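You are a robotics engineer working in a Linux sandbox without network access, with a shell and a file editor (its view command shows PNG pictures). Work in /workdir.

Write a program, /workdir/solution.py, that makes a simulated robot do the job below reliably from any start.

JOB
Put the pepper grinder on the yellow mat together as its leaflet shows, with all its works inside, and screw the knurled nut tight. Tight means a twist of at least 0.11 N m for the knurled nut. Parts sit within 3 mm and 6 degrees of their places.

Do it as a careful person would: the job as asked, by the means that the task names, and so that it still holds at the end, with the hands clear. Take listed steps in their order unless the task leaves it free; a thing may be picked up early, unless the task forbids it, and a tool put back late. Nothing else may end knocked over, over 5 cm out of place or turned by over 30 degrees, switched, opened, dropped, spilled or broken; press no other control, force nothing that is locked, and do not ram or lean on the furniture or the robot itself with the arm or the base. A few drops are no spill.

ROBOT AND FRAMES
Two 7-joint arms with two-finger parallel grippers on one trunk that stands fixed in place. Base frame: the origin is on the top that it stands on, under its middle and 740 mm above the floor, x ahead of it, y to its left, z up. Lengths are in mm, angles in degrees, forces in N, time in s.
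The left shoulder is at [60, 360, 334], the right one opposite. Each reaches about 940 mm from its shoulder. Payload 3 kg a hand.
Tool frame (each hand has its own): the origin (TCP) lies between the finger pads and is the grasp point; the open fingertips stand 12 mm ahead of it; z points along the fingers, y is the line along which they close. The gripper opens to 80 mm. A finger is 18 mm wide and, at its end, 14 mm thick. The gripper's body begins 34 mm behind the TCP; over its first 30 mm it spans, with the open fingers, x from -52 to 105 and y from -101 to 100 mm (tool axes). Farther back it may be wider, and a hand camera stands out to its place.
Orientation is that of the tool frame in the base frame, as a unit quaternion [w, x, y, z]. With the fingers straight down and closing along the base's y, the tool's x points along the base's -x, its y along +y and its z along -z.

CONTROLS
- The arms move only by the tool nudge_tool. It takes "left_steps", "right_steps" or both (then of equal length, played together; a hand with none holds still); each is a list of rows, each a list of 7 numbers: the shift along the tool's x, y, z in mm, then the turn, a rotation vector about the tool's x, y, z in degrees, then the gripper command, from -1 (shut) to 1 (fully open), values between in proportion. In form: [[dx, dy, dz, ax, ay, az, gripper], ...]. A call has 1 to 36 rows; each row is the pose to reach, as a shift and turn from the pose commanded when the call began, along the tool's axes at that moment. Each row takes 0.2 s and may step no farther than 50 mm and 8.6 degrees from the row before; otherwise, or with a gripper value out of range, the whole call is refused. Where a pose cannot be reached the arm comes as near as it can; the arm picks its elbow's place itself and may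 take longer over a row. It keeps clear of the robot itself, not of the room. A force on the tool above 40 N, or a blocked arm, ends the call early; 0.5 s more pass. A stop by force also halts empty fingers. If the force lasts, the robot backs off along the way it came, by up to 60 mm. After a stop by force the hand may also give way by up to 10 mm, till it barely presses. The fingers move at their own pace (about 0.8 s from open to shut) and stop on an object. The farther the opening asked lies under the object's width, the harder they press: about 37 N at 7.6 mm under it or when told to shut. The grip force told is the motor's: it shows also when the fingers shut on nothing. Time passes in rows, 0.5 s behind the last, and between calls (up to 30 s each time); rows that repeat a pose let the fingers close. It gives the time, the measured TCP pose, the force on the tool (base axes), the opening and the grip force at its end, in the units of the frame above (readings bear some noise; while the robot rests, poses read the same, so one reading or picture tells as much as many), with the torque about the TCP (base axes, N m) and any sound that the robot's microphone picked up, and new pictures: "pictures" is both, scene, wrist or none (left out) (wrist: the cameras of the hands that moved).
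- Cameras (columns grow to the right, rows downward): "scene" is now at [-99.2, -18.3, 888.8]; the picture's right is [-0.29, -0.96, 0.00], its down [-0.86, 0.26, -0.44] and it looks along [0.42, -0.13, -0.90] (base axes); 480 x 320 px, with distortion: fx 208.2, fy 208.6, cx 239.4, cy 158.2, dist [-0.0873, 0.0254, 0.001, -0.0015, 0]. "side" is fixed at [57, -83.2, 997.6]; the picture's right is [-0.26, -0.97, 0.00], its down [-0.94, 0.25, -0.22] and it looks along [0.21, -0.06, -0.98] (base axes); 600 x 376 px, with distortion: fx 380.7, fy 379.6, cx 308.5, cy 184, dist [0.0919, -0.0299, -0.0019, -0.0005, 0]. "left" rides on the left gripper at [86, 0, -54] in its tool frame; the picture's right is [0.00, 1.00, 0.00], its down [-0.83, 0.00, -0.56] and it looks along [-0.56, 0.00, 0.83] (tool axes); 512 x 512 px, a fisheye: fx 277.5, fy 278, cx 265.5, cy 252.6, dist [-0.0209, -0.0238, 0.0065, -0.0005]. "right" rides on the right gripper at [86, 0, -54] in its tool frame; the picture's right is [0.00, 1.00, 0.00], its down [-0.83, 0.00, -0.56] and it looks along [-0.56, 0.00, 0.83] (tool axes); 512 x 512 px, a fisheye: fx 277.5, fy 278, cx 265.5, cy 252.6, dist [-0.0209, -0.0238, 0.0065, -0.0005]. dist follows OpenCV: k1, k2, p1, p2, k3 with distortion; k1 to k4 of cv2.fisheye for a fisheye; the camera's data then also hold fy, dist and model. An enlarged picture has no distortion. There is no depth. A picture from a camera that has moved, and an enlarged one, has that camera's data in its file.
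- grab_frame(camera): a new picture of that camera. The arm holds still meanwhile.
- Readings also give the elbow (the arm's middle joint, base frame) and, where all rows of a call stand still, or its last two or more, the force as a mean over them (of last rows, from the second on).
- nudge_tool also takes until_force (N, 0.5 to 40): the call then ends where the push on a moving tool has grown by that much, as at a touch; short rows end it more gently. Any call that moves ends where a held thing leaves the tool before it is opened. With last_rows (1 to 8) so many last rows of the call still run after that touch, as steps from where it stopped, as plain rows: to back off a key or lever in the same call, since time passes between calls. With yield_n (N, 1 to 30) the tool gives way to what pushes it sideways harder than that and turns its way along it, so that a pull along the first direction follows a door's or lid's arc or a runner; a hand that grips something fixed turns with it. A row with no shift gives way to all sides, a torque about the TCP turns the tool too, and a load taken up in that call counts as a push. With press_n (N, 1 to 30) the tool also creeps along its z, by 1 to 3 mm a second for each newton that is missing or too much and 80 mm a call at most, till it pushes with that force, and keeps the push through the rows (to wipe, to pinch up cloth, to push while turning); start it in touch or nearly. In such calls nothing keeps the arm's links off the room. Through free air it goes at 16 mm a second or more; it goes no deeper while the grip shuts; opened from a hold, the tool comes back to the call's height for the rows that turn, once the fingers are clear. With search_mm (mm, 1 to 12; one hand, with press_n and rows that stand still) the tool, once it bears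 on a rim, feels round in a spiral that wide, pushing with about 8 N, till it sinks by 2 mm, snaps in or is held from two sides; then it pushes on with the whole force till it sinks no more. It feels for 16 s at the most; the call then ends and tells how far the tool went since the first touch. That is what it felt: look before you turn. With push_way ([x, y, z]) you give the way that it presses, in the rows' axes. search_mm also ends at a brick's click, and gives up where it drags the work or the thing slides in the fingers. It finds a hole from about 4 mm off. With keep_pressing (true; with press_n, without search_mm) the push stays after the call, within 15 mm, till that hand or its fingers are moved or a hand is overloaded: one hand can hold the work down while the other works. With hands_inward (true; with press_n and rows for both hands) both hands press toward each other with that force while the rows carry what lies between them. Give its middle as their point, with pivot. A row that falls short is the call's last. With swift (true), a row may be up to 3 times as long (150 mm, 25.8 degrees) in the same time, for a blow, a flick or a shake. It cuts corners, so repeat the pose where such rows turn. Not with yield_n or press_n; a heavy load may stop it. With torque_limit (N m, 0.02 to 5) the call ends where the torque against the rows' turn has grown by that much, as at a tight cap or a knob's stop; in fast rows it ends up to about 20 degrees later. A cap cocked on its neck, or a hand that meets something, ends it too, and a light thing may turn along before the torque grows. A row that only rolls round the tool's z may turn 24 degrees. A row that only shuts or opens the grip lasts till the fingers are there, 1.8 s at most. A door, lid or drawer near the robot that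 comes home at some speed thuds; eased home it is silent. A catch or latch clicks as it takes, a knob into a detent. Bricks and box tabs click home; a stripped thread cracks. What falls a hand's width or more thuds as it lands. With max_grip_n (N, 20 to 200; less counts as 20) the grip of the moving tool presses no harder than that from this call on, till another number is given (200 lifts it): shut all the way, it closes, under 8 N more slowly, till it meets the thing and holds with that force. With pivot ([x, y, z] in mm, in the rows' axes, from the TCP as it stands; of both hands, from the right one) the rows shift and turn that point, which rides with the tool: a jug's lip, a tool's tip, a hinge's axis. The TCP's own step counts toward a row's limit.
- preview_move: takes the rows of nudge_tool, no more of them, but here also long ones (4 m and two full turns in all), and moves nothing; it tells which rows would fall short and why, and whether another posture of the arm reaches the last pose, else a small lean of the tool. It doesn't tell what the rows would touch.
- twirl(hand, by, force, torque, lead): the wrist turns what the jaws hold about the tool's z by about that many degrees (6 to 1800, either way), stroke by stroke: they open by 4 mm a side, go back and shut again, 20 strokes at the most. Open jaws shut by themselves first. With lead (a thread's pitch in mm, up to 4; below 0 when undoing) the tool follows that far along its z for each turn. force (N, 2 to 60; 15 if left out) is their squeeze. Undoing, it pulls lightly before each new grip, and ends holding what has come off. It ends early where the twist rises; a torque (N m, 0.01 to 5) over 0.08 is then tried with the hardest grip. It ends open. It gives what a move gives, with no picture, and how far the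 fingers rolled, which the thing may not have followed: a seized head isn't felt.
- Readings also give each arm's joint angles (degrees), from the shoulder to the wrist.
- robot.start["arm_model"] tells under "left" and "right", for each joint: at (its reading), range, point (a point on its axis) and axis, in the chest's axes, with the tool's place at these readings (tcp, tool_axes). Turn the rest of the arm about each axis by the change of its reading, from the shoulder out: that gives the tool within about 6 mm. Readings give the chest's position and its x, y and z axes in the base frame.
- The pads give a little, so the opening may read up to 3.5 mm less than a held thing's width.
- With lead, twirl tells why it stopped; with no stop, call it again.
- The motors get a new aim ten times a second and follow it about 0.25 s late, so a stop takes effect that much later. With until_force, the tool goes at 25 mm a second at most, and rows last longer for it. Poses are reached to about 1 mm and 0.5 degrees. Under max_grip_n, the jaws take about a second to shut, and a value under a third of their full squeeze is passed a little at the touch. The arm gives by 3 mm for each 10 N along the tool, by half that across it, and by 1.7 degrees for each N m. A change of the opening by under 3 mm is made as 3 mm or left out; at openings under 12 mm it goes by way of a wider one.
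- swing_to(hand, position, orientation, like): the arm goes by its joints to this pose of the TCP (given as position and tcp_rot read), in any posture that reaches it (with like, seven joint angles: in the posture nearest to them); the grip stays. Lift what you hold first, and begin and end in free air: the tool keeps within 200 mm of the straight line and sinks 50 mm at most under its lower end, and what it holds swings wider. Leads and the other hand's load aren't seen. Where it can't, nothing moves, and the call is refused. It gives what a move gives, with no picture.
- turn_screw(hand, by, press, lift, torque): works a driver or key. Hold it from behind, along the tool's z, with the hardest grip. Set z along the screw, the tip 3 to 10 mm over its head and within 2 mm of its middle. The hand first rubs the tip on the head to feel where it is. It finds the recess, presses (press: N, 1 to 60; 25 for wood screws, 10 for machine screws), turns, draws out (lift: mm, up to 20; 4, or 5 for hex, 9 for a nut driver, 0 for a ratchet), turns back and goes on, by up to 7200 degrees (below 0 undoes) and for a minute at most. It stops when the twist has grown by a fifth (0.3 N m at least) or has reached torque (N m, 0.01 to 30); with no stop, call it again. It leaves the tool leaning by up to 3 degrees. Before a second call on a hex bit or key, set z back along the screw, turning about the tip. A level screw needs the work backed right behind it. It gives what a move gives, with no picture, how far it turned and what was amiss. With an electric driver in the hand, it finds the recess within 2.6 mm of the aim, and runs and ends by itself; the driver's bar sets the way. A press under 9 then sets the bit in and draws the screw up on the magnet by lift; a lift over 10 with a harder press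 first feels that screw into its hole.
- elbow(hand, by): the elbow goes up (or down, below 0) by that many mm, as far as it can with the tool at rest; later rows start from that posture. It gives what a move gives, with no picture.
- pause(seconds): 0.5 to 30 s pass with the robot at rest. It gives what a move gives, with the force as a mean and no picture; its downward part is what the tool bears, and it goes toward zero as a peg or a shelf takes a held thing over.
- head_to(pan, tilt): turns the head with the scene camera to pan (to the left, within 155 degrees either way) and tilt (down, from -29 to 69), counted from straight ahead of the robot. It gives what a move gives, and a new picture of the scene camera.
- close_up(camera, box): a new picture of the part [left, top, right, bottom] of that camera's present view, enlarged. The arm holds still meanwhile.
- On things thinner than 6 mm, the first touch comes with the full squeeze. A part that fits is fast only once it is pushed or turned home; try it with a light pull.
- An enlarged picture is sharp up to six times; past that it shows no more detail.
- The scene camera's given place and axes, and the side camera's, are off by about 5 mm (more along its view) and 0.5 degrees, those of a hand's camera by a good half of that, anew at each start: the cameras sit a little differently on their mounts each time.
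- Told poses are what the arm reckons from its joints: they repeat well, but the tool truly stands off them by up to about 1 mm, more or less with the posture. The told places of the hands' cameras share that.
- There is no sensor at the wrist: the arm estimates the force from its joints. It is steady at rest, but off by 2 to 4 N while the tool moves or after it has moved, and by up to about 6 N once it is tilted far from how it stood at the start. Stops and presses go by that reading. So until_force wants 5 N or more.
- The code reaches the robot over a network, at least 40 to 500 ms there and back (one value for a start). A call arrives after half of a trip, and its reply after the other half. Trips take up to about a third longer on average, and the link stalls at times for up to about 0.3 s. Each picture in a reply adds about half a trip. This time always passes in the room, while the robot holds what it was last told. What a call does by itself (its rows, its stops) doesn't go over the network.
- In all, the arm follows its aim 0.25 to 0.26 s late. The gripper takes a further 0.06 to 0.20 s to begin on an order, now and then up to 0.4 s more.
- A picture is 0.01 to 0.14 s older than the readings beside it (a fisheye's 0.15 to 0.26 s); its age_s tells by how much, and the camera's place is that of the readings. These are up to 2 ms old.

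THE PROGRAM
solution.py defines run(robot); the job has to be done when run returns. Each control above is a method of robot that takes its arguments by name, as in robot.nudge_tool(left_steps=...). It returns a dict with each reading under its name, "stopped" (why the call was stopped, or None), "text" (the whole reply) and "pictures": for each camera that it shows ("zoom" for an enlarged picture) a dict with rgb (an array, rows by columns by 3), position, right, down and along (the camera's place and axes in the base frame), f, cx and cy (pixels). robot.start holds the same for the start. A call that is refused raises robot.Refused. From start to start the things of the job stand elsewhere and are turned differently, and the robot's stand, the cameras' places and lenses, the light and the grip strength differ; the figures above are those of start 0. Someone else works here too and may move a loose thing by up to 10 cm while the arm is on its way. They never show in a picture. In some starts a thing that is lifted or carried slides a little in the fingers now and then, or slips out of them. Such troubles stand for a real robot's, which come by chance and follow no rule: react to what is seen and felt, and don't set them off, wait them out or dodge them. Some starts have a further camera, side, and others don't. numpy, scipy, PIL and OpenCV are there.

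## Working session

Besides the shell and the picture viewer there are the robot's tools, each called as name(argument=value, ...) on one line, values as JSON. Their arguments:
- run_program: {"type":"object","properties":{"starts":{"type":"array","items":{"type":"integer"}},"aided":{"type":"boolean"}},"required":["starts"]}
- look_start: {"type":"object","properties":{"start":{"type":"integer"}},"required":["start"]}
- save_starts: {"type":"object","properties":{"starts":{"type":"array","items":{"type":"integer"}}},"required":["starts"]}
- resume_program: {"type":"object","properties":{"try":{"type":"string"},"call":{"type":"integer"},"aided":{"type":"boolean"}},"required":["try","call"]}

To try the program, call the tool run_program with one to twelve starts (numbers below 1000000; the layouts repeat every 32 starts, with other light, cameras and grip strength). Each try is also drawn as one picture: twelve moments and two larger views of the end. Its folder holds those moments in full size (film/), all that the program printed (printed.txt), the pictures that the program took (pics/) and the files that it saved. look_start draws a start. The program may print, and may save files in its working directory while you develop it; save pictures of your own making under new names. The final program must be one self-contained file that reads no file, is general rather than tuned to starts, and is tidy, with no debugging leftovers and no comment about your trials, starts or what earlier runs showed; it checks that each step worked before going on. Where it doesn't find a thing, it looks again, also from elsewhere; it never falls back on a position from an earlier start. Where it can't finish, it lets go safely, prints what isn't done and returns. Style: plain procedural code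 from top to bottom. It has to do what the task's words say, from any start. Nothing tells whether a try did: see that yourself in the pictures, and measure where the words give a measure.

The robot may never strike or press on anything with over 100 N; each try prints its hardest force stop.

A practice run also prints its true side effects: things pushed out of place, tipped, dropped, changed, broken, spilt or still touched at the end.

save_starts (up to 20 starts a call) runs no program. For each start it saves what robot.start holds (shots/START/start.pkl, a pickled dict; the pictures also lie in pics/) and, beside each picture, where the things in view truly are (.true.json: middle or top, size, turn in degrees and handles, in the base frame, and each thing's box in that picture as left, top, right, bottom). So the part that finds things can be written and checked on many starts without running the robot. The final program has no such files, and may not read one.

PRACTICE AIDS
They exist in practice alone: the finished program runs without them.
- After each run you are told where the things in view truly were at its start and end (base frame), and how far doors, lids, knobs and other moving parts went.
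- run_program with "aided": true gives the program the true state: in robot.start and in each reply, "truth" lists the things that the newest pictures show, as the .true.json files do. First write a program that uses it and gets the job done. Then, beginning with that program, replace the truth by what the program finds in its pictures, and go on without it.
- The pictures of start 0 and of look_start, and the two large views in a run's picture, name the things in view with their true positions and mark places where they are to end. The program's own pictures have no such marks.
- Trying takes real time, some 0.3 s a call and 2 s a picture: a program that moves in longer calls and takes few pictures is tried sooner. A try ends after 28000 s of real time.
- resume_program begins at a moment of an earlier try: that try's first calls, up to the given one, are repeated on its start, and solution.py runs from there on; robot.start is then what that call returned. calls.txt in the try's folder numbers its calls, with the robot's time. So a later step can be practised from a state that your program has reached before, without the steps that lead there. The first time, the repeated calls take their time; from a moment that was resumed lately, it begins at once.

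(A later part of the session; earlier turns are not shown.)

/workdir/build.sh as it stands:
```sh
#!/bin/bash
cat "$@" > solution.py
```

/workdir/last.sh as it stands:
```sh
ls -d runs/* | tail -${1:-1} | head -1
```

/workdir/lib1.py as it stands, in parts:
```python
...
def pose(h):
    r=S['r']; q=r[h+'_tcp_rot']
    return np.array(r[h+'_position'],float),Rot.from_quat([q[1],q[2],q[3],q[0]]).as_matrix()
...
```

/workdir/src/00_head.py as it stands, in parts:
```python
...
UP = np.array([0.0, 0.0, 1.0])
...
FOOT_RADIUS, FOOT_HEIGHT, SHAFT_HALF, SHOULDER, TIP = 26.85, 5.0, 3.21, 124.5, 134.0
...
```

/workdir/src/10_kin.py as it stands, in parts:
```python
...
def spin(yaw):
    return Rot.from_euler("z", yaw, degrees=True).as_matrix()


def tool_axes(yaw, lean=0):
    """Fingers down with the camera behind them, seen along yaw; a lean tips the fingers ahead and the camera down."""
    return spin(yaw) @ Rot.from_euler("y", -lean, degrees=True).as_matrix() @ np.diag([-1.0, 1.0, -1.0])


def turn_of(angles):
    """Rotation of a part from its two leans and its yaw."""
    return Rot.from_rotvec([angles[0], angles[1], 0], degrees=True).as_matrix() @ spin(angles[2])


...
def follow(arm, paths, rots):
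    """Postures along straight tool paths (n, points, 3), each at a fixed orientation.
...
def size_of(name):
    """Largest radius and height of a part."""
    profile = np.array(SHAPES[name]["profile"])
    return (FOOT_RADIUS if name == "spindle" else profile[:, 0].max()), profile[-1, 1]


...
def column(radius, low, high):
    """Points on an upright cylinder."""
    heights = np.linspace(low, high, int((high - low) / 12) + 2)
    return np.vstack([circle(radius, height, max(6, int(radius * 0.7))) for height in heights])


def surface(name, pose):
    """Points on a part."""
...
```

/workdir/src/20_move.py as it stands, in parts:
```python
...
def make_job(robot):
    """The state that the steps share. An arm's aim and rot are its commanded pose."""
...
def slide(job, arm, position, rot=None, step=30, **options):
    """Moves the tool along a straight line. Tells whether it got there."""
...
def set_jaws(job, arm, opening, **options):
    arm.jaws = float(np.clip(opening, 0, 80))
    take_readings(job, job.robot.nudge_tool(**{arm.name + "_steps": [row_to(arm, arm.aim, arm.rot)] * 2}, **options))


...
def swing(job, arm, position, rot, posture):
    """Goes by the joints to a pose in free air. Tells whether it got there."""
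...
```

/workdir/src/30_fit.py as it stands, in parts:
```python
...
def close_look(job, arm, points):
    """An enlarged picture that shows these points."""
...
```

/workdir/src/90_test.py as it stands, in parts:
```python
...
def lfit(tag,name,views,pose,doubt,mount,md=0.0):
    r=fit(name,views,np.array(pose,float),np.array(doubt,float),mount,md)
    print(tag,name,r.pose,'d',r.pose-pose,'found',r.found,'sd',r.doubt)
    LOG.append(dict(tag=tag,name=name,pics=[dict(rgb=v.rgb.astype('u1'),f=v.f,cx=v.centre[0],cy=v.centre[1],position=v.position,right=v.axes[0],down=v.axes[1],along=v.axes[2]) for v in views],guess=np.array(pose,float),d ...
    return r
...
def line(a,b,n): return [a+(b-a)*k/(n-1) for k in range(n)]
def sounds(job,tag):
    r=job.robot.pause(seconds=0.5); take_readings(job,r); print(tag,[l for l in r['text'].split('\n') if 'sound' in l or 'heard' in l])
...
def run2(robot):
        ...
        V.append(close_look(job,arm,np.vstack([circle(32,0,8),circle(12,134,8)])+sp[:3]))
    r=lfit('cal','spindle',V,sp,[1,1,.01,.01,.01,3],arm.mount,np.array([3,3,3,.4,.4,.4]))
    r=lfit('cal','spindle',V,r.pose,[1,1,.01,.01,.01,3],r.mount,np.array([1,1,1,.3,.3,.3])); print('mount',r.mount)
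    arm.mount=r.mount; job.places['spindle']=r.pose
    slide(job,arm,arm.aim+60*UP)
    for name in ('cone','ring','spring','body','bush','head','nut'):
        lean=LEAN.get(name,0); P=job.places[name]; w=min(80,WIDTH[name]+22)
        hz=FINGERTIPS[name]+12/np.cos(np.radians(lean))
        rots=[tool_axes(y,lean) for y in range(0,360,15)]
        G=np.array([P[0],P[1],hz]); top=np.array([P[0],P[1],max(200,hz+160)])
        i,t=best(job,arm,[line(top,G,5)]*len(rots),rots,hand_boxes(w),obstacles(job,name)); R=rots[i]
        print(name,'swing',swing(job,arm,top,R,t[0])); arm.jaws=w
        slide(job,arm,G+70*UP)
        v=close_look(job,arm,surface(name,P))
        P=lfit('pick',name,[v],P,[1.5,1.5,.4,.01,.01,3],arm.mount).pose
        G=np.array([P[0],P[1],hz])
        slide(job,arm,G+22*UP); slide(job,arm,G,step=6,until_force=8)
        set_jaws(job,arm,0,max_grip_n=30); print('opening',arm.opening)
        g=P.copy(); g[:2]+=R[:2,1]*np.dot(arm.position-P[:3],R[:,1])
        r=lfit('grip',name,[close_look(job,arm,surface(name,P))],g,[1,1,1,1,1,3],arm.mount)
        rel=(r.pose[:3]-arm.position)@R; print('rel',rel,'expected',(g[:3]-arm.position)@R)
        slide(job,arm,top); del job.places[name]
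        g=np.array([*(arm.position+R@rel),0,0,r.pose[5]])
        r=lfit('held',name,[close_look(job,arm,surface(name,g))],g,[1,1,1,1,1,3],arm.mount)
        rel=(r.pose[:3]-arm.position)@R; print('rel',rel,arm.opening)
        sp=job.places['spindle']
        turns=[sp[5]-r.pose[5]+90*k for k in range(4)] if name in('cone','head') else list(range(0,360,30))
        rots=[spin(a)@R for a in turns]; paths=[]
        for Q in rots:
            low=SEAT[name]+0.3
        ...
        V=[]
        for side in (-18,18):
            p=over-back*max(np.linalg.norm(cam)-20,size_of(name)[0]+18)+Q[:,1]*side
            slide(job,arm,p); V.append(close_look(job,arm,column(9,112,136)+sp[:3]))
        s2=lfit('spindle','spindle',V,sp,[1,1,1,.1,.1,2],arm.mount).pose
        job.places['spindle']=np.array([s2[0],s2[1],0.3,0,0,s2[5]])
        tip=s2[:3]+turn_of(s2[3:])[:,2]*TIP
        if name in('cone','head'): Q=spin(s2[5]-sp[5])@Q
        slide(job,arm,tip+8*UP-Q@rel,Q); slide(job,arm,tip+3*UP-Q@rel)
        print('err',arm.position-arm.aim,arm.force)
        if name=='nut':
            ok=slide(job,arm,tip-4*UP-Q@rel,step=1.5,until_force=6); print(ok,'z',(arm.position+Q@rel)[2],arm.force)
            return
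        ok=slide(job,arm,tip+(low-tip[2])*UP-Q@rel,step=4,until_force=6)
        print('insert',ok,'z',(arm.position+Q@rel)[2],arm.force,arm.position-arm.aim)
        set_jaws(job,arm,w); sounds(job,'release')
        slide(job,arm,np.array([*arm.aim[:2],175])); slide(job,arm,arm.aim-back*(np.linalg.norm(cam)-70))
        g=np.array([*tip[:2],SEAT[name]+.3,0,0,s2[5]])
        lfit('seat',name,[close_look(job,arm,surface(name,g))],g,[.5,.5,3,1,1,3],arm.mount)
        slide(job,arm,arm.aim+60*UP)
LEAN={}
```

View /workdir/m.png

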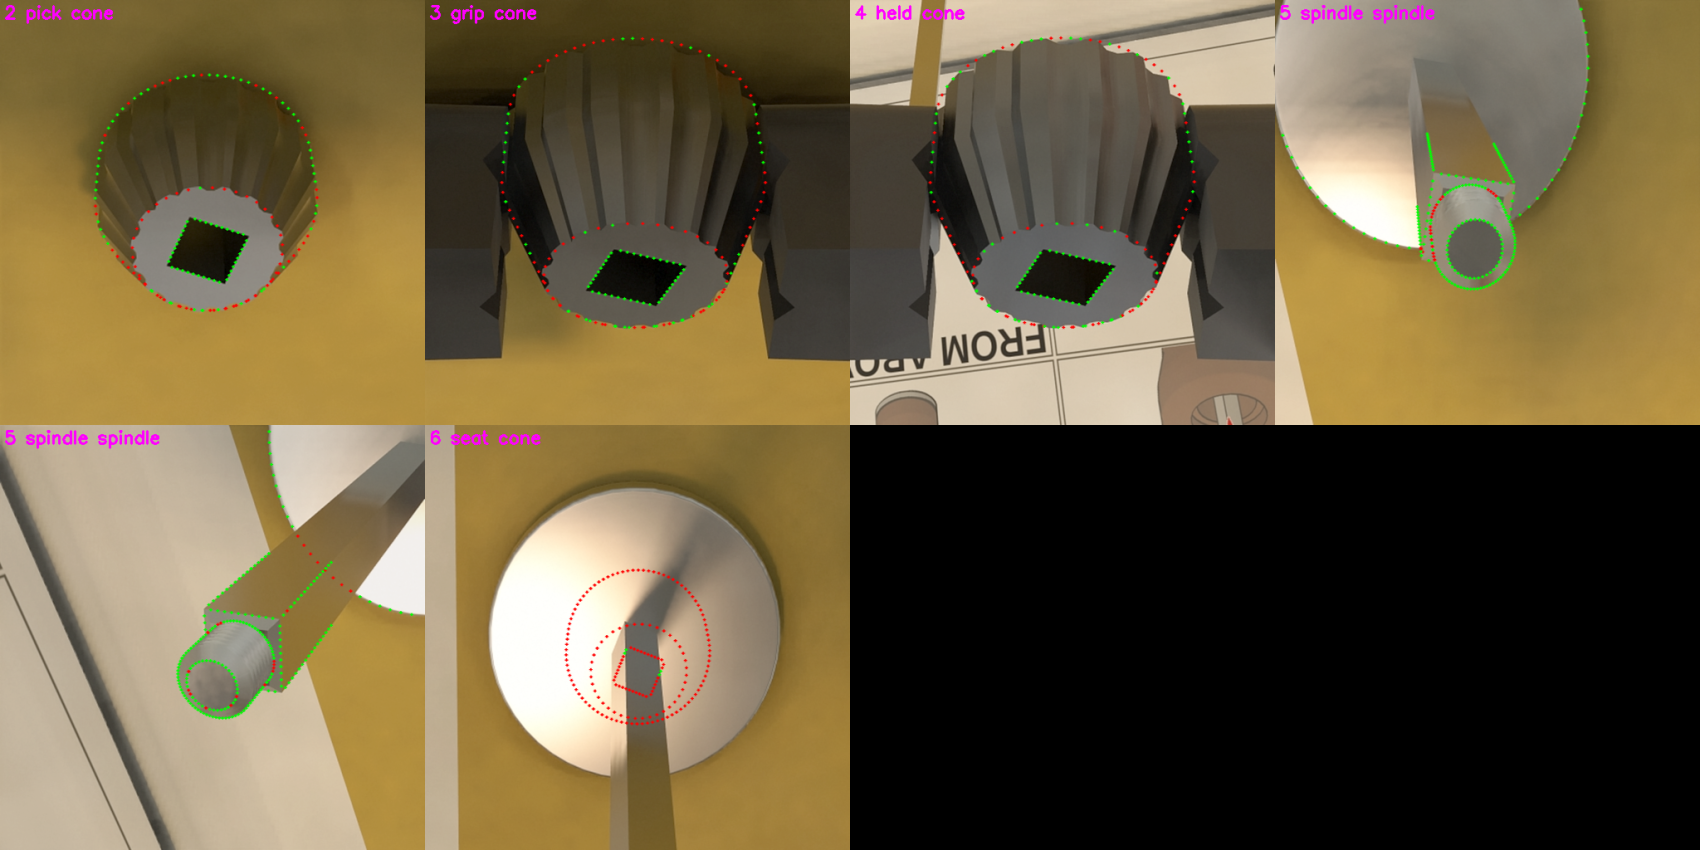

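View /workdir/runs/010_start14/film.png

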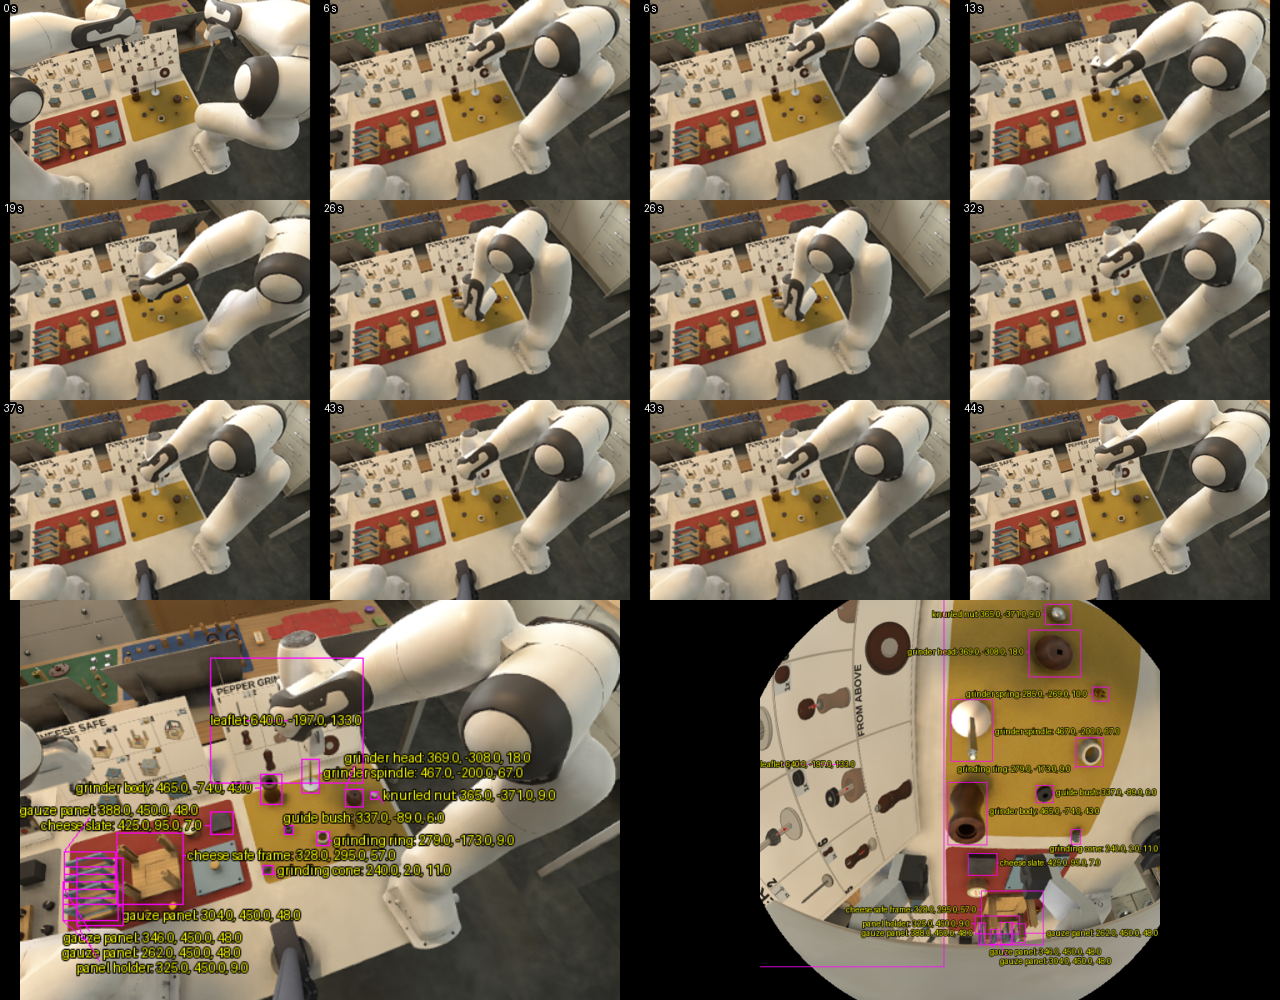

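```bash
cd /workdir && cat > src/91_creep.py <<'EOF'

np.set_printoptions(precision=2,suppress=True,linewidth=170)
def run(robot):
    job=make_job(robot); arm=job.arms['right']; left=job.arms['left']
    def goto(arm,p,R):
        idx,t,st=follow(arm,np.array([[p]],float),np.array([R])); return swing(job,arm,np.array(p,float),R,t[st.argmin()][0])
    goto(left,[350,330,400],tool_axes(0))
    for p,R in (([400,-260,260],tool_axes(30)),([450,-420,260],tool_axes(170,-40))):
        p=np.array(p,float); goto(arm,p,R)
        print('swing err',arm.position-arm.aim,arm.force)
        for mode in ('plain','gain1','gain.6'):
            slide(job,arm,p+[20,10,0]); slide(job,arm,p); print(mode,'start',arm.position-p)
            for k in range(1,9):
                miss=(p-arm.position)*[1,1,0]*{'plain':0,'gain1':1,'gain.6':.6}[mode]
                ok=slide(job,arm,arm.aim+miss-2.5*UP,step=2.5,until_force=6)
                print('  ',ok,arm.position-p,'aim',arm.aim-p,arm.force,arm.torque)
            ok=slide(job,arm,arm.aim-12*UP,step=2.5,until_force=6)
            print('  long',ok,arm.position-p,'aim',arm.aim-p,arm.force)
            ok=slide(job,arm,arm.aim-30*UP,step=5,until_force=6)
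            print('  long',ok,arm.position-p,'aim',arm.aim-p,arm.force)
            ok=slide(job,arm,arm.aim+6*UP)
            print('  up',ok,arm.position-p,'aim',arm.aim-p,arm.force)
            ok=slide(job,arm,arm.aim-6*UP,step=2,until_force=6)
            print('  down',ok,arm.position-p,'aim',arm.aim-p,arm.force)
EOF
./build.sh src/00* src/10* src/20* src/30* src/91_creep.py
```

```text
(no output)
```

run_program(starts=[14], aided=true)

```text
start 14: the program ran to its end; ended at 95 s after 87 calls; force stops 0; side effects: none; picture: runs/011_start14/film.png
truly, at the start (base frame, mm): grinder spindle middle [467.0, -200.0, 67.0], turned -18.0 degrees; grinding cone middle [362.0, -141.0, 9.0], turned 144.0 degrees; grinding ring middle [279.0, -173.0, 9.0], turned 59.0 degrees; grinder spring middle [285.0, -269.0, 10.0], turned 138.0 degrees; grinder body middle [465.0, -74.0, 43.0], turned 87.0 degrees; guide bush middle [337.0, -89.0, 6.0], turned 99.0 degrees; grinder head middle [369.0, -308.0, 18.0], turned -91.0 degrees; knurled nut middle [365.0, -371.0, 9.0], turned -119.0 degrees; leaflet middle [640.0, -197.0, 133.0], turned -90.0 degrees; cheese slate middle [425.0, 95.0, 7.0], turned -90.0 degrees; goat cheese box middle [425.0, 180.0, 14.0], turned -80.0 degrees
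truly, at the end (base frame, mm): grinder spindle middle [467.0, -200.0, 67.0], turned -18.0 degrees; grinding cone middle [362.0, -141.0, 9.0], turned 144.0 degrees; grinding ring middle [279.0, -173.0, 9.0], turned 59.0 degrees; grinder spring middle [285.0, -269.0, 10.0], turned 138.0 degrees; grinder body middle [465.0, -74.0, 43.0], turned 87.0 degrees; guide bush middle [337.0, -89.0, 6.0], turned 99.0 degrees; grinder head middle [369.0, -308.0, 18.0], turned -91.0 degrees; knurled nut middle [365.0, -371.0, 9.0], turned -119.0 degrees; leaflet middle [640.0, -197.0, 133.0], turned -90.0 degrees; gauze panel middle [346.0, 450.0, 48.0], turned -90.0 degrees; gauze panel middle [388.0, 450.0, 48.0], turned -90.0 degrees; gauze panel middle [304.0, 450.0, 48.0], turned -90.0 degrees; cheese safe frame middle [328.0, 295.0, 57.0], turned -90.0 degrees; gauze panel middle [262.0, 450.0, 48.0], turned -90.0 degrees; panel holder middle [325.0, 450.0, 9.0], turned -90.0 degrees; thumb nut middle [219.0, 330.0, 8.0], turned -90.0 degrees
rue [  0.4   0.  -16.9] aim [  0.    0.  -17.5] [ 3.  -2.8 -0.2] [0.18 0.34 0.2 ]
   True [  0.1  -0.1 -19.8] aim [  0.   0. -20.] [ 2.9 -2.9  0. ] [0.27 0.36 0.26]
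  long False [  0.3  -0.2 -22.8] aim [  0.    0.  -22.8] [ 2.7 -2.4  0. ]
  long False [  0.3  -0.2 -22.7] aim [  0.    0.  -22.7] [ 2.7 -2.4  0. ]
  up True [  0.2   0.  -16.6] aim [  0.    0.  -16.7] [ 2.9 -1.7 -1. ]
  down True [ -0.6  -0.3 -23.1] aim [  0.    0.  -22.7] [ 1.9 -0.3 -1. ]
gain1 start [0.1 0.1 0.2]
   True [ 0.   0.  -2.9] aim [-0.1 -0.1 -2.5] [ 1.5 -2.5 -1. ] [0.1  0.12 0.15]
   True [-0.1 -1.  -5.5] aim [-0.1 -0.1 -5. ] [ 2.7 -2.7 -1. ] [0.18 0.29 0.1 ]
   True [-0.7  0.5 -8.2] aim [ 0.   0.9 -7.5] [ 3.3 -2.5 -0.4] [0.33 0.23 0.15]
   True [  0.5   0.2 -10.4] aim [  0.7   0.4 -10. ] [ 3.2 -1.1 -0.5] [0.1  0.25 0.13]
   True [  0.3   0.2 -12.4] aim [  0.2   0.2 -12.5] [ 3.3 -0.9 -0.3] [0.08 0.34 0.24]
   True [  0.3  -0.6 -14.8] aim [ -0.1   0.  -15. ] [ 3.4 -0.6 -0.8] [0.1  0.28 0.19]
   True [ -0.3   0.1 -18.2] aim [ -0.4   0.6 -17.5] [ 2.1  0.  -0.7] [-0.05  0.14  0.11]
   True [ -0.5   0.2 -20.4] aim [ -0.1   0.5 -20. ] [ 1.9  0.5 -0.9] [-0.11  0.09  0.07]
  long False [ -0.5   0.2 -22.3] aim [ -0.1   0.5 -22.3] [ 2.6  0.6 -0.7]
  long False [ -0.5   0.2 -22.3] aim [ -0.1   0.5 -22.3] [ 2.6  0.6 -0.7]
  up True [ -0.1   0.7 -16.6] aim [ -0.1   0.5 -16.3] [ 1.6 -0.7 -1.4]
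  down True [ -0.3   0.8 -23.4] aim [ -0.1   0.5 -22.3] [ 2.8 -1.4 -0.9]
gain.6 start [-0.6 -0.2 -0.3]
   True [ 0.1 -0.1 -2.8] aim [ 0.36  0.12 -2.5 ] [ 0.4 -2.3 -1.4] [ 0.12 -0.13  0.19]
   True [ 0.   0.1 -5.7] aim [ 0.3   0.18 -5.  ] [ 1.4 -2.5 -0.6] [ 0.12 -0.08  0.24]
   True [ 0.1  0.1 -7.8] aim [ 0.3   0.12 -7.5 ] [ 1.  -1.6  0. ] [ 0.   -0.02  0.12]
   True [  0.1   0.2 -10.6] aim [  0.24   0.06 -10.  ] [ 1.8 -2.1  0.2] [0.01 0.09 0.01]
   True [  0.2   0.  -13.3] aim [  0.18  -0.06 -12.5 ] [ 0.9 -2.   0.5] [-0.01  0.11  0.05]
   True [  0.   -0.3 -15.6] aim [  0.06  -0.06 -15.  ] [ 1.9 -1.1  0.1] [-0.09  0.2   0.1 ]
   True [  0.5  -0.4 -17.8] aim [  0.06   0.12 -17.5 ] [ 1.8 -0.7 -0.4] [-0.13  0.18  0.06]
   True [ -0.5   0.3 -20.6] aim [ -0.24   0.36 -20.  ] [ 2.1 -0.6 -1. ] [-0.05  0.1  -0.01]
  long False [ -0.5   0.4 -22.8] aim [ -0.24   0.36 -22.8 ] [ 2.  -1.  -0.8]
  long False [ -0.4   0.4 -22.7] aim [ -0.24   0.36 -22.7 ] [ 2.  -1.  -0.8]
  up True [ -0.9  -0.4 -16.5] aim [ -0.24   0.36 -16.7 ] [ 1.  -0.4 -3. ]
  down True [ -0.8   0.2 -23.1] aim [ -0.24   0.36 -22.7 ] [ 2.1 -0.1 -0.9]
```

```bash
cd /workdir && head -50 runs/011_start14/printed.txt
```

```text
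swing err [-0.2  0.6  0. ] [ 1.8 -2.1 -0.8]
plain start [ 0.2  0.1 -0.2]
   True [ 0.1 -0.2 -2.6] aim [ 0.   0.  -2.5] [ 0.8  0.2 -1. ] [0.06 0.15 0.14]
   True [ 0.2 -0.1 -4.9] aim [ 0.  0. -5.] [ 2.2  0.  -0.7] [0.02 0.25 0.22]
   True [ 0.2 -0.1 -7.2] aim [ 0.   0.  -7.5] [ 2.8 -0.9  0.5] [0.12 0.3  0.17]
   True [  0.5  -0.2 -10.5] aim [  0.   0. -10.] [ 2.3 -0.6 -0.3] [-0.04  0.23 -0.02]
   True [  0.4  -0.3 -12.5] aim [  0.    0.  -12.5] [ 2.1 -0.2  0.3] [-0.01  0.25  0.08]
   True [  0.3  -0.2 -14.6] aim [  0.   0. -15.] [2.1 1.1 0.9] [-0.16  0.26  0.04]
   True [  0.3   0.  -16.9] aim [  0.    0.  -17.5] [2.1 1.1 0.6] [-0.16  0.3  -0.02]
   True [ -0.7   0.4 -19.6] aim [  0.   0. -20.] [1.9 0.2 0.4] [ 0.04  0.27 -0.05]
  long True [ -0.6   0.3 -32.1] aim [  0.   0. -32.] [ 2.3  1.  -0.6]
  long True [ -0.2  -0.2 -62.1] aim [  0.   0. -62.] [ 2.2 -1.7  0.2]
  up True [ -0.2  -0.3 -56.6] aim [  0.   0. -56.] [ 1.9 -1.2 -0.7]
  down True [ -0.3   0.  -62.3] aim [  0.   0. -62.] [ 1.4 -1.5 -1. ]
gain1 start [-0.1  0.1 -0.3]
   True [-0.1  0.  -2.6] aim [ 0.1 -0.1 -2.5] [ 1.5 -0.7 -1. ] [ 0.1   0.16 -0.02]
   True [-0.3  0.1 -5.1] aim [ 0.2 -0.1 -5. ] [ 1.4 -1.  -1. ] [0.05 0.16 0.09]
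   True [ 0.7  0.  -7.6] aim [ 0.5 -0.2 -7.5] [ 1.1 -1.9 -1.9] [0.18 0.19 0.12]
   True [ -0.4   0.5 -10.3] aim [ -0.2  -0.2 -10. ] [ 1.8 -1.4 -1.3] [0.2  0.32 0.05]
   True [  0.3  -1.  -12.7] aim [  0.2  -0.7 -12.5] [ 2.1 -1.8 -0.2] [0.15 0.33 0.09]
   True [ -0.5   0.  -14.9] aim [ -0.1   0.3 -15. ] [ 2.5 -0.9  0.5] [0.02 0.37 0.1 ]
   True [  1.1   0.4 -17.3] aim [  0.4   0.3 -17.5] [2.1 0.1 0.5] [-0.08  0.18  0.07]
   True [ -0.3  -0.2 -20.5] aim [ -0.7  -0.1 -20. ] [ 1.7 -0.5  0.5] [-0.09  0.23  0.05]
  long True [ -0.9  -0.1 -31.9] aim [ -0.7  -0.1 -32. ] [ 1.5 -2.2  1. ]
  long True [ -0.9   0.  -62.3] aim [ -0.7  -0.1 -62. ] [ 1.4 -2.   0.8]
  up True [ -1.1  -0.1 -55.9] aim [ -0.7  -0.1 -56. ] [ 1.6 -2.5 -0.4]
  down True [ -1.    0.  -62.3] aim [ -0.7  -0.1 -62. ] [ 0.4 -2.   0.6]
gain.6 start [ 0.2 -0.3  0. ]
   True [-0.7  0.2 -2.7] aim [-0.12  0.18 -2.5 ] [ 3.3 -1.2 -0.2] [0.22 0.19 0.13]
   True [ 0.3  0.  -4.9] aim [ 0.3   0.06 -5.  ] [ 2.8 -0.8 -0.3] [0.19 0.28 0.14]
   True [ 0.3 -0.1 -7.4] aim [ 0.12  0.06 -7.5 ] [ 1.2 -2.2  0.5] [0.31 0.13 0.11]
   True [ -0.1   0.3 -10. ] aim [ -0.06   0.12 -10.  ] [ 1.2 -2.4 -0.5] [0.35 0.13 0.08]
   True [ -0.1   0.  -12.4] aim [  0.    -0.06 -12.5 ] [ 1.  -2.3 -0.8] [0.27 0.13 0.09]
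   True [ -0.1   0.2 -14.9] aim [  0.06  -0.06 -15.  ] [ 0.7 -2.5 -0.4] [0.17 0.12 0.04]
   True [ -0.1   0.  -17.1] aim [  0.12  -0.18 -17.5 ] [-0.6 -2.7  0. ] [ 0.23  0.05 -0.04]
   True [  0.4   0.1 -20. ] aim [  0.18  -0.18 -20.  ] [-0.5 -2.2 -1. ] [ 0.19 -0.03 -0.05]
  long True [  0.1  -0.1 -32.5] aim [  0.18  -0.18 -32.  ] [ 1.1 -2.6 -1.4]
  long True [  0.1  -0.5 -62.2] aim [  0.18  -0.18 -62.  ] [ 1.  -1.6 -2.3]
  up True [  0.1  -0.4 -56.5] aim [  0.18  -0.18 -56.  ] [ 2.2 -1.9 -2.7]
  down True [  0.1  -0.6 -62.2] aim [  0.18  -0.18 -62.  ] [ 1.3 -1.3 -2. ]
swing err [ 0.2  0.2 -0.4] [ 0.6 -1.6 -1. ]
plain start [0.  0.3 0.3]
   True [ 0.2 -0.1 -2.7] aim [ 0.   0.  -2.5] [ 0.  -1.  -1.2] [-0.09 -0.18  0.05]
   True [-0.1 -0.6 -5.3] aim [ 0.  0. -5.] [ 0.4 -1.1 -0.5] [ 0.06 -0.06  0.03]
   True [-0.1 -0.6 -7.3] aim [ 0.   0.  -7.5] [ 0.7 -1.9  0.1] [0.16 0.06 0.08]
   True [  0.5   0.2 -10.2] aim [  0.   0. -10.] [ 1.  -1.9 -0.4] [ 0.13 -0.02 -0.05]
   True [  0.1   0.3 -12.1] aim [  0.    0.  -12.5] [ 1.7 -1.9 -1.2] [0.11 0.01 0.06]
   True [  0.   -0.5 -15.2] aim [  0.   0. -15.] [ 2.5 -2.5 -1. ] [0.2  0.09 0.24]
   True [  0.4   0.  -16.9] aim [  0.    0.  -17.5] [ 3.  -2.8 -0.2] [0.18 0.34 0.2 ]
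   True [  0.1  -0.1 -19.8] aim [  0.   0. -20.] [ 2.9 -2.9  0. ] [0.27 0.36 0.26]
```

```bash
cd /workdir && python3 - <<'EOF'
s=open('src/90_test.py').read()
a=s.index("        slide(job,arm,tip+8*UP-Q@rel,Q); slide")
b=s.index("        set_jaws(job,arm,w); sounds(job,'release')")
s=s[:a]+'''        slide(job,arm,tip+8*UP-Q@rel,Q)
        if name in MAP:
          for dx,dy in [(0,0),(.7,0),(-.7,0),(0,.7),(0,-.7),(1.4,0),(-1.4,0),(0,1.4),(0,-1.4),(0,0),(2,0),(-2,0),(0,0)]:
            o=spin(s2[5])@[dx,dy,0]
            slide(job,arm,tip+o+3*UP-Q@rel); e0=(arm.position+Q@rel-tip)@spin(s2[5])
            ok=slide(job,arm,tip+o-16*UP-Q@rel,step=2,until_force=6)
            print('map',(dx,dy),e0,ok,(arm.position+Q@rel-tip)@spin(s2[5]),arm.force)
            slide(job,arm,np.array([*arm.aim[:2],(tip+3*UP-Q@rel)[2]]),step=5)
          V=[]
          for side in (-18,18):
            p=over-back*max(np.linalg.norm(cam)-20,size_of(name)[0]+18)+Q[:,1]*side
            slide(job,arm,np.array([*arm.aim[:2],p[2]])); slide(job,arm,p); V.append(close_look(job,arm,column(9,112,136)+sp[:3]))
          s2=lfit('spindle2','spindle',V,s2,[1,1,1,.1,.1,2],arm.mount).pose
          tip=s2[:3]+turn_of(s2[3:])[:,2]*TIP
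          g=np.array([*(arm.position+Q@rel),0,0,s2[5]+90*round((r.pose[5]+np.degrees(Rot.from_matrix(Q@R.T).as_rotvec()[2])-s2[5])/90)])
          r=lfit('held2',name,[close_look(job,arm,surface(name,g))],g,[1,1,1,1,1,3],arm.mount)
          rel=(r.pose[:3]-arm.position)@Q; print('rel',rel,arm.opening)
          slide(job,arm,tip+8*UP-Q@rel,Q)
        if name=='nut':
            slide(job,arm,tip+3*UP-Q@rel)
            ok=slide(job,arm,tip-8*UP-Q@rel,step=1.5,until_force=6); print(ok,'z',(arm.position+Q@rel)[2],arm.force)
            return
        for dx,dy in [(0,0),(0,0),(.7,0),(-.7,0),(0,.7),(0,-.7),(1.4,0),(-1.4,0),(0,1.4),(0,-1.4)]:
            o=spin(s2[5])@[dx,dy,0]
            slide(job,arm,tip+o+3*UP-Q@rel)
            ok=slide(job,arm,tip+o+(low-tip[2])*UP-Q@rel,step=3,until_force=6)
            z=(arm.position+Q@rel)[2]
            print('insert',(dx,dy),ok,'z',z,arm.force,arm.position-arm.aim)
            if z<low+1.5: break
            slide(job,arm,np.array([*arm.aim[:2],(tip+3*UP-Q@rel)[2]]),step=5)
        else: return
'''+s[b:]
s=s.replace("rots=[tool_axes(y,lean) for y in range(0,360,15)]","rots=[tool_axes(y,lean) for y in range(0,360,15)]")
s=s.replace("top=np.array([P[0],P[1],max(200,hz+160)])","out=(P[:3]-arm.shoulder)*[1,1,0]; top=np.array([P[0],P[1],max(200,hz+160)])+out*max(0,330/np.linalg.norm(out)-1)")
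s=s.replace("[line(top,G,5)]*len(rots)","[[top]+line(G+90*UP,G,4)]*len(rots)")
s=s.replace("slide(job,arm,top); del job.places[name]","slide(job,arm,G+90*UP); slide(job,arm,top); del job.places[name]")
s=s.replace("LEAN={}","LEAN={}; MAP=['cone']\n")
open('src/90_test.py','w').write(s)
EOF
./build.sh src/00* src/10* src/20* src/30* src/90_test.py
```

```text
(no output)
```

run_program(starts=[14], aided=true)

```text
start 14: the program crashed; ended at 120 s after 79 calls; force stops 0; side effects: none; picture: runs/012_start14/film.png
truly, at the start (base frame, mm): grinder spindle middle [467.0, -200.0, 67.0], turned -18.0 degrees; grinding cone middle [362.0, -141.0, 9.0], turned 144.0 degrees; grinding ring middle [279.0, -173.0, 9.0], turned 59.0 degrees; grinder spring middle [285.0, -269.0, 10.0], turned 138.0 degrees; grinder body middle [465.0, -74.0, 43.0], turned 87.0 degrees; guide bush middle [337.0, -89.0, 6.0], turned 99.0 degrees; grinder head middle [369.0, -308.0, 18.0], turned -91.0 degrees; knurled nut middle [365.0, -371.0, 9.0], turned -119.0 degrees; leaflet middle [640.0, -197.0, 133.0], turned -90.0 degrees; cheese slate middle [425.0, 95.0, 7.0], turned -90.0 degrees; goat cheese box middle [425.0, 180.0, 14.0], turned -80.0 degrees
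truly, at the end (base frame, mm): grinder spindle middle [467.0, -199.0, 67.0], turned -17.0 degrees; grinding cone middle [466.0, -200.0, 15.0], turned -109.0 degrees; grinding ring middle [279.0, -173.0, 9.0], turned 59.0 degrees; grinder spring middle [285.0, -269.0, 10.0], turned 138.0 degrees; grinder body middle [465.0, -74.0, 43.0], turned 87.0 degrees; guide bush middle [337.0, -89.0, 6.0], turned 99.0 degrees; grinder head middle [369.0, -308.0, 18.0], turned -91.0 degrees; knurled nut middle [365.0, -371.0, 9.0], turned -119.0 degrees; leaflet middle [640.0, -197.0, 133.0], turned -90.0 degrees; cheese slate middle [425.0, 95.0, 7.0], turned -90.0 degrees; gauze panel middle [346.0, 450.0, 48.0], turned -90.0 degrees; gauze panel middle [388.0, 450.0, 48.0], turned -90.0 degrees; gauze panel middle [304.0, 450.0, 48.0], turned -90.0 degrees; cheese safe frame middle [328.0, 295.0, 57.0], turned -90.0 degrees; gauze panel middle [262.0, 450.0, 48.0], turned -90.0 degrees; panel holder middle [325.0, 450.0, 9.0], turned -90.0 degrees
71.1 ]
low 89.3
spindle spindle [ 466.12 -200.42   -0.18   -0.02   -0.    -17.85] d [-0.15 -0.3  -0.48 -0.01 -0.01  0.17] found [0.85 0.85] sd [0.17 0.18 0.25 0.06 0.06 0.67]
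map (0, 0) [0.33 0.43 3.37] True [  0.24   0.4  -16.33] [ 0.6 -1.  -0.9]
map (0.7, 0) [0.65 0.43 2.87] True [  0.71   0.24 -16.03] [ 1.3 -1.3 -2.2]
map (-0.7, 0) [-0.39  0.41  3.27] True [ -0.17   0.37 -16.43] [ 1.6 -1.2  0. ]
map (0, 0.7) [-0.32  1.48  2.67] True [ -0.1    1.13 -16.23] [ 1.8 -1.  -1.8]
map (0, -0.7) [-0.37 -0.01  2.77] True [  0.08   0.24 -16.03] [ 1.8 -1.9 -0.3]
map (1.4, 0) [1.15 0.17 2.47] True [  1.41   0.36 -16.43] [-0.4 -1.  -1.3]
map (-1.4, 0) [-1.25  0.45  2.97] True [ -1.02   0.73 -15.63] [ 2.7 -0.5 -0.7]
map (0, 1.4) [-0.1   1.76  2.67] True [  0.03   1.38 -15.83] [ 0.7  0.  -1.8]
map (0, -1.4) [-0.47 -0.67  3.07] True [  0.26  -0.65 -16.23] [ 3.2 -1.7 -2.5]
map (0, 0) [0.02 0.43 2.97] True [  0.4    0.56 -16.13] [ 2.2 -0.7 -0.4]
map (2, 0) [2.2  0.19 2.77] True [  1.69   0.45 -16.43] [ 2.5 -0.5 -0.9]
map (-2, 0) [-1.94  0.64  2.67] True [ -2.03   0.93 -16.33] [ 1.6  0.6 -0.8]
map (0, 0) [-0.07  0.72  3.07] True [  0.37   0.65 -16.23] [ 1.1  0.6 -0.3]
spindle2 spindle [ 466.46 -200.27    0.54   -0.05    0.01  -17.59] d [ 0.34  0.16  0.73 -0.03  0.01  0.26] found [0.88 0.85] sd [0.17 0.17 0.23 0.06 0.05 0.62]
held2 cone [ 445.26 -135.9   148.77    0.17   -0.13  254.67] d [ 0.2  -0.42 -0.51  0.17 -0.13  2.26] found [0.58] sd [0.16 0.37 0.22 0.56 0.48 2.03]
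rel [ 0.03 -0.56 14.33] 24.7
insert (0, 0) True z 89.17397939653827 [ 1.3 -1.6  0.6] [ 0.58 -0.04 -0.13]
release []
seat cone [ 466.35 -200.09    6.41   -0.04    0.05  -18.33] d [-0.13  0.06  1.11 -0.04  0.05 -0.74] found [0.41] sd [0.18 0.36 1.26 0.7  0.63 2.38]
Traceback (most recent call last):
  File "solution.py", line 449, in run
    try: run2(robot)
         ~~~~^^^^^^^
  File "solution.py", line 480, in run2
    i,t=best(job,arm,[[top]+line(G+90*UP,G,4)]*len(rots),rots,hand_boxes(w),obstacles(job,name)); R=rots[i]
        ~~~~^^^^^^^^^^^^^^^^^^^^^^^^^^^^^^^^^^^^^^^^^^^^^^^^^^^^^^^^^^^^^^^^^^^^^^^^^^^^^^^^^^^^
  File "solution.py", line 443, in best
    k=cost.argmin(); print('plan strain %.1f gap %.0f'%(st[k],gaps[k]),track[k][-1])
ValueError: attempt to get argmin of an empty sequence
```

```bash
cd /workdir && cut -c1-190 $(./last.sh)/printed.txt | grep -v 'changed by as much'
```

```text
plan strain 0.0 gap 312 [  6.4  -49.97  -0.4  151.15  -0.31  78.82   6.18]
plan strain 0.0 gap 43 [ 17.48  -2.39  -3.85 146.16  -0.28  36.23  73.87]
plan strain 0.0 gap 45 [ 21.71   4.34   2.02 137.45  -0.25  38.21 -16.06]
plan strain 0.0 gap 74 [  31.12   -8.5    -2.12  153.36   -0.55   35.14 -110.51]
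cal spindle [ 466.27 -200.12    0.3    -0.      0.    -18.03] d [-0.73 -0.12 -0.   -0.    0.   -0.03] found [0.95 0.9  0.92] sd [0.07 0.07 0.01 0.01 0.01 0.95]
cal spindle [ 466.27 -200.12    0.3    -0.      0.    -18.02] d [-0.01 -0.   -0.   -0.    0.    0.01] found [0.95 0.9  0.92] sd [0.07 0.07 0.01 0.01 0.01 0.92]
mount [-3.75 -0.01 -0.57  0.41  0.06  0.02]
plan strain 0.0 gap 15 [ 36.72  20.43  -0.24 157.31   2.16   2.27  49.36]
cone swing True
pick cone [ 361.31 -141.42    0.29   -0.     -0.    143.71] d [-0.69 -0.42 -0.01 -0.   -0.   -0.29] found [0.6] sd [0.24 0.13 0.32 0.01 0.01 1.69]
opening 24.8
grip cone [ 361.17 -142.03    0.15    0.17    0.02  143.7 ] d [ 0.02 -0.01 -0.14  0.17  0.02 -0.01] found [0.47] sd [0.41 0.17 0.24 0.46 0.54 1.69]
rel [-0.48 -0.01 13.85] expected [-0.46  0.   13.71]
held cone [ 361.89 -141.78  186.18   -0.01    0.02  143.6 ] d [-0.18 -0.35  0.03 -0.01  0.02 -0.1 ] found [0.53] sd [0.36 0.17 0.21 0.45 0.5  1.68]
rel [-0.4  -0.39 13.82] 24.8
plan strain 0.0 gap 31 [ 18.34   8.31   2.91 149.61  -1.12  22.1  -71.1 ]
low 89.3
spindle spindle [ 466.12 -200.42   -0.18   -0.02   -0.    -17.85] d [-0.15 -0.3  -0.48 -0.01 -0.01  0.17] found [0.85 0.85] sd [0.17 0.18 0.25 0.06 0.06 0.67]
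map (0, 0) [0.33 0.43 3.37] True [  0.24   0.4  -16.33] [ 0.6 -1.  -0.9]
map (0.7, 0) [0.65 0.43 2.87] True [  0.71   0.24 -16.03] [ 1.3 -1.3 -2.2]
map (-0.7, 0) [-0.39  0.41  3.27] True [ -0.17   0.37 -16.43] [ 1.6 -1.2  0. ]
map (0, 0.7) [-0.32  1.48  2.67] True [ -0.1    1.13 -16.23] [ 1.8 -1.  -1.8]
map (0, -0.7) [-0.37 -0.01  2.77] True [  0.08   0.24 -16.03] [ 1.8 -1.9 -0.3]
map (1.4, 0) [1.15 0.17 2.47] True [  1.41   0.36 -16.43] [-0.4 -1.  -1.3]
map (-1.4, 0) [-1.25  0.45  2.97] True [ -1.02   0.73 -15.63] [ 2.7 -0.5 -0.7]
map (0, 1.4) [-0.1   1.76  2.67] True [  0.03   1.38 -15.83] [ 0.7  0.  -1.8]
map (0, -1.4) [-0.47 -0.67  3.07] True [  0.26  -0.65 -16.23] [ 3.2 -1.7 -2.5]
map (0, 0) [0.02 0.43 2.97] True [  0.4    0.56 -16.13] [ 2.2 -0.7 -0.4]
map (2, 0) [2.2  0.19 2.77] True [  1.69   0.45 -16.43] [ 2.5 -0.5 -0.9]
map (-2, 0) [-1.94  0.64  2.67] True [ -2.03   0.93 -16.33] [ 1.6  0.6 -0.8]
map (0, 0) [-0.07  0.72  3.07] True [  0.37   0.65 -16.23] [ 1.1  0.6 -0.3]
spindle2 spindle [ 466.46 -200.27    0.54   -0.05    0.01  -17.59] d [ 0.34  0.16  0.73 -0.03  0.01  0.26] found [0.88 0.85] sd [0.17 0.17 0.23 0.06 0.05 0.62]
held2 cone [ 445.26 -135.9   148.77    0.17   -0.13  254.67] d [ 0.2  -0.42 -0.51  0.17 -0.13  2.26] found [0.58] sd [0.16 0.37 0.22 0.56 0.48 2.03]
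rel [ 0.03 -0.56 14.33] 24.7
insert (0, 0) True z 89.17397939653827 [ 1.3 -1.6  0.6] [ 0.58 -0.04 -0.13]
release []
seat cone [ 466.35 -200.09    6.41   -0.04    0.05  -18.33] d [-0.13  0.06  1.11 -0.04  0.05 -0.74] found [0.41] sd [0.18 0.36 1.26 0.7  0.63 2.38]
Traceback (most recent call last):
  File "solution.py", line 449, in run
    try: run2(robot)
         ~~~~^^^^^^^
  File "solution.py", line 480, in run2
    i,t=best(job,arm,[[top]+line(G+90*UP,G,4)]*len(rots),rots,hand_boxes(w),obstacles(job,name)); R=rots[i]
        ~~~~^^^^^^^^^^^^^^^^^^^^^^^^^^^^^^^^^^^^^^^^^^^^^^^^^^^^^^^^^^^^^^^^^^^^^^^^^^^^^^^^^^^^
  File "solution.py", line 443, in best
    k=cost.argmin(); print('plan strain %.1f gap %.0f'%(st[k],gaps[k]),track[k][-1])
ValueError: attempt to get argmin of an empty sequence
```

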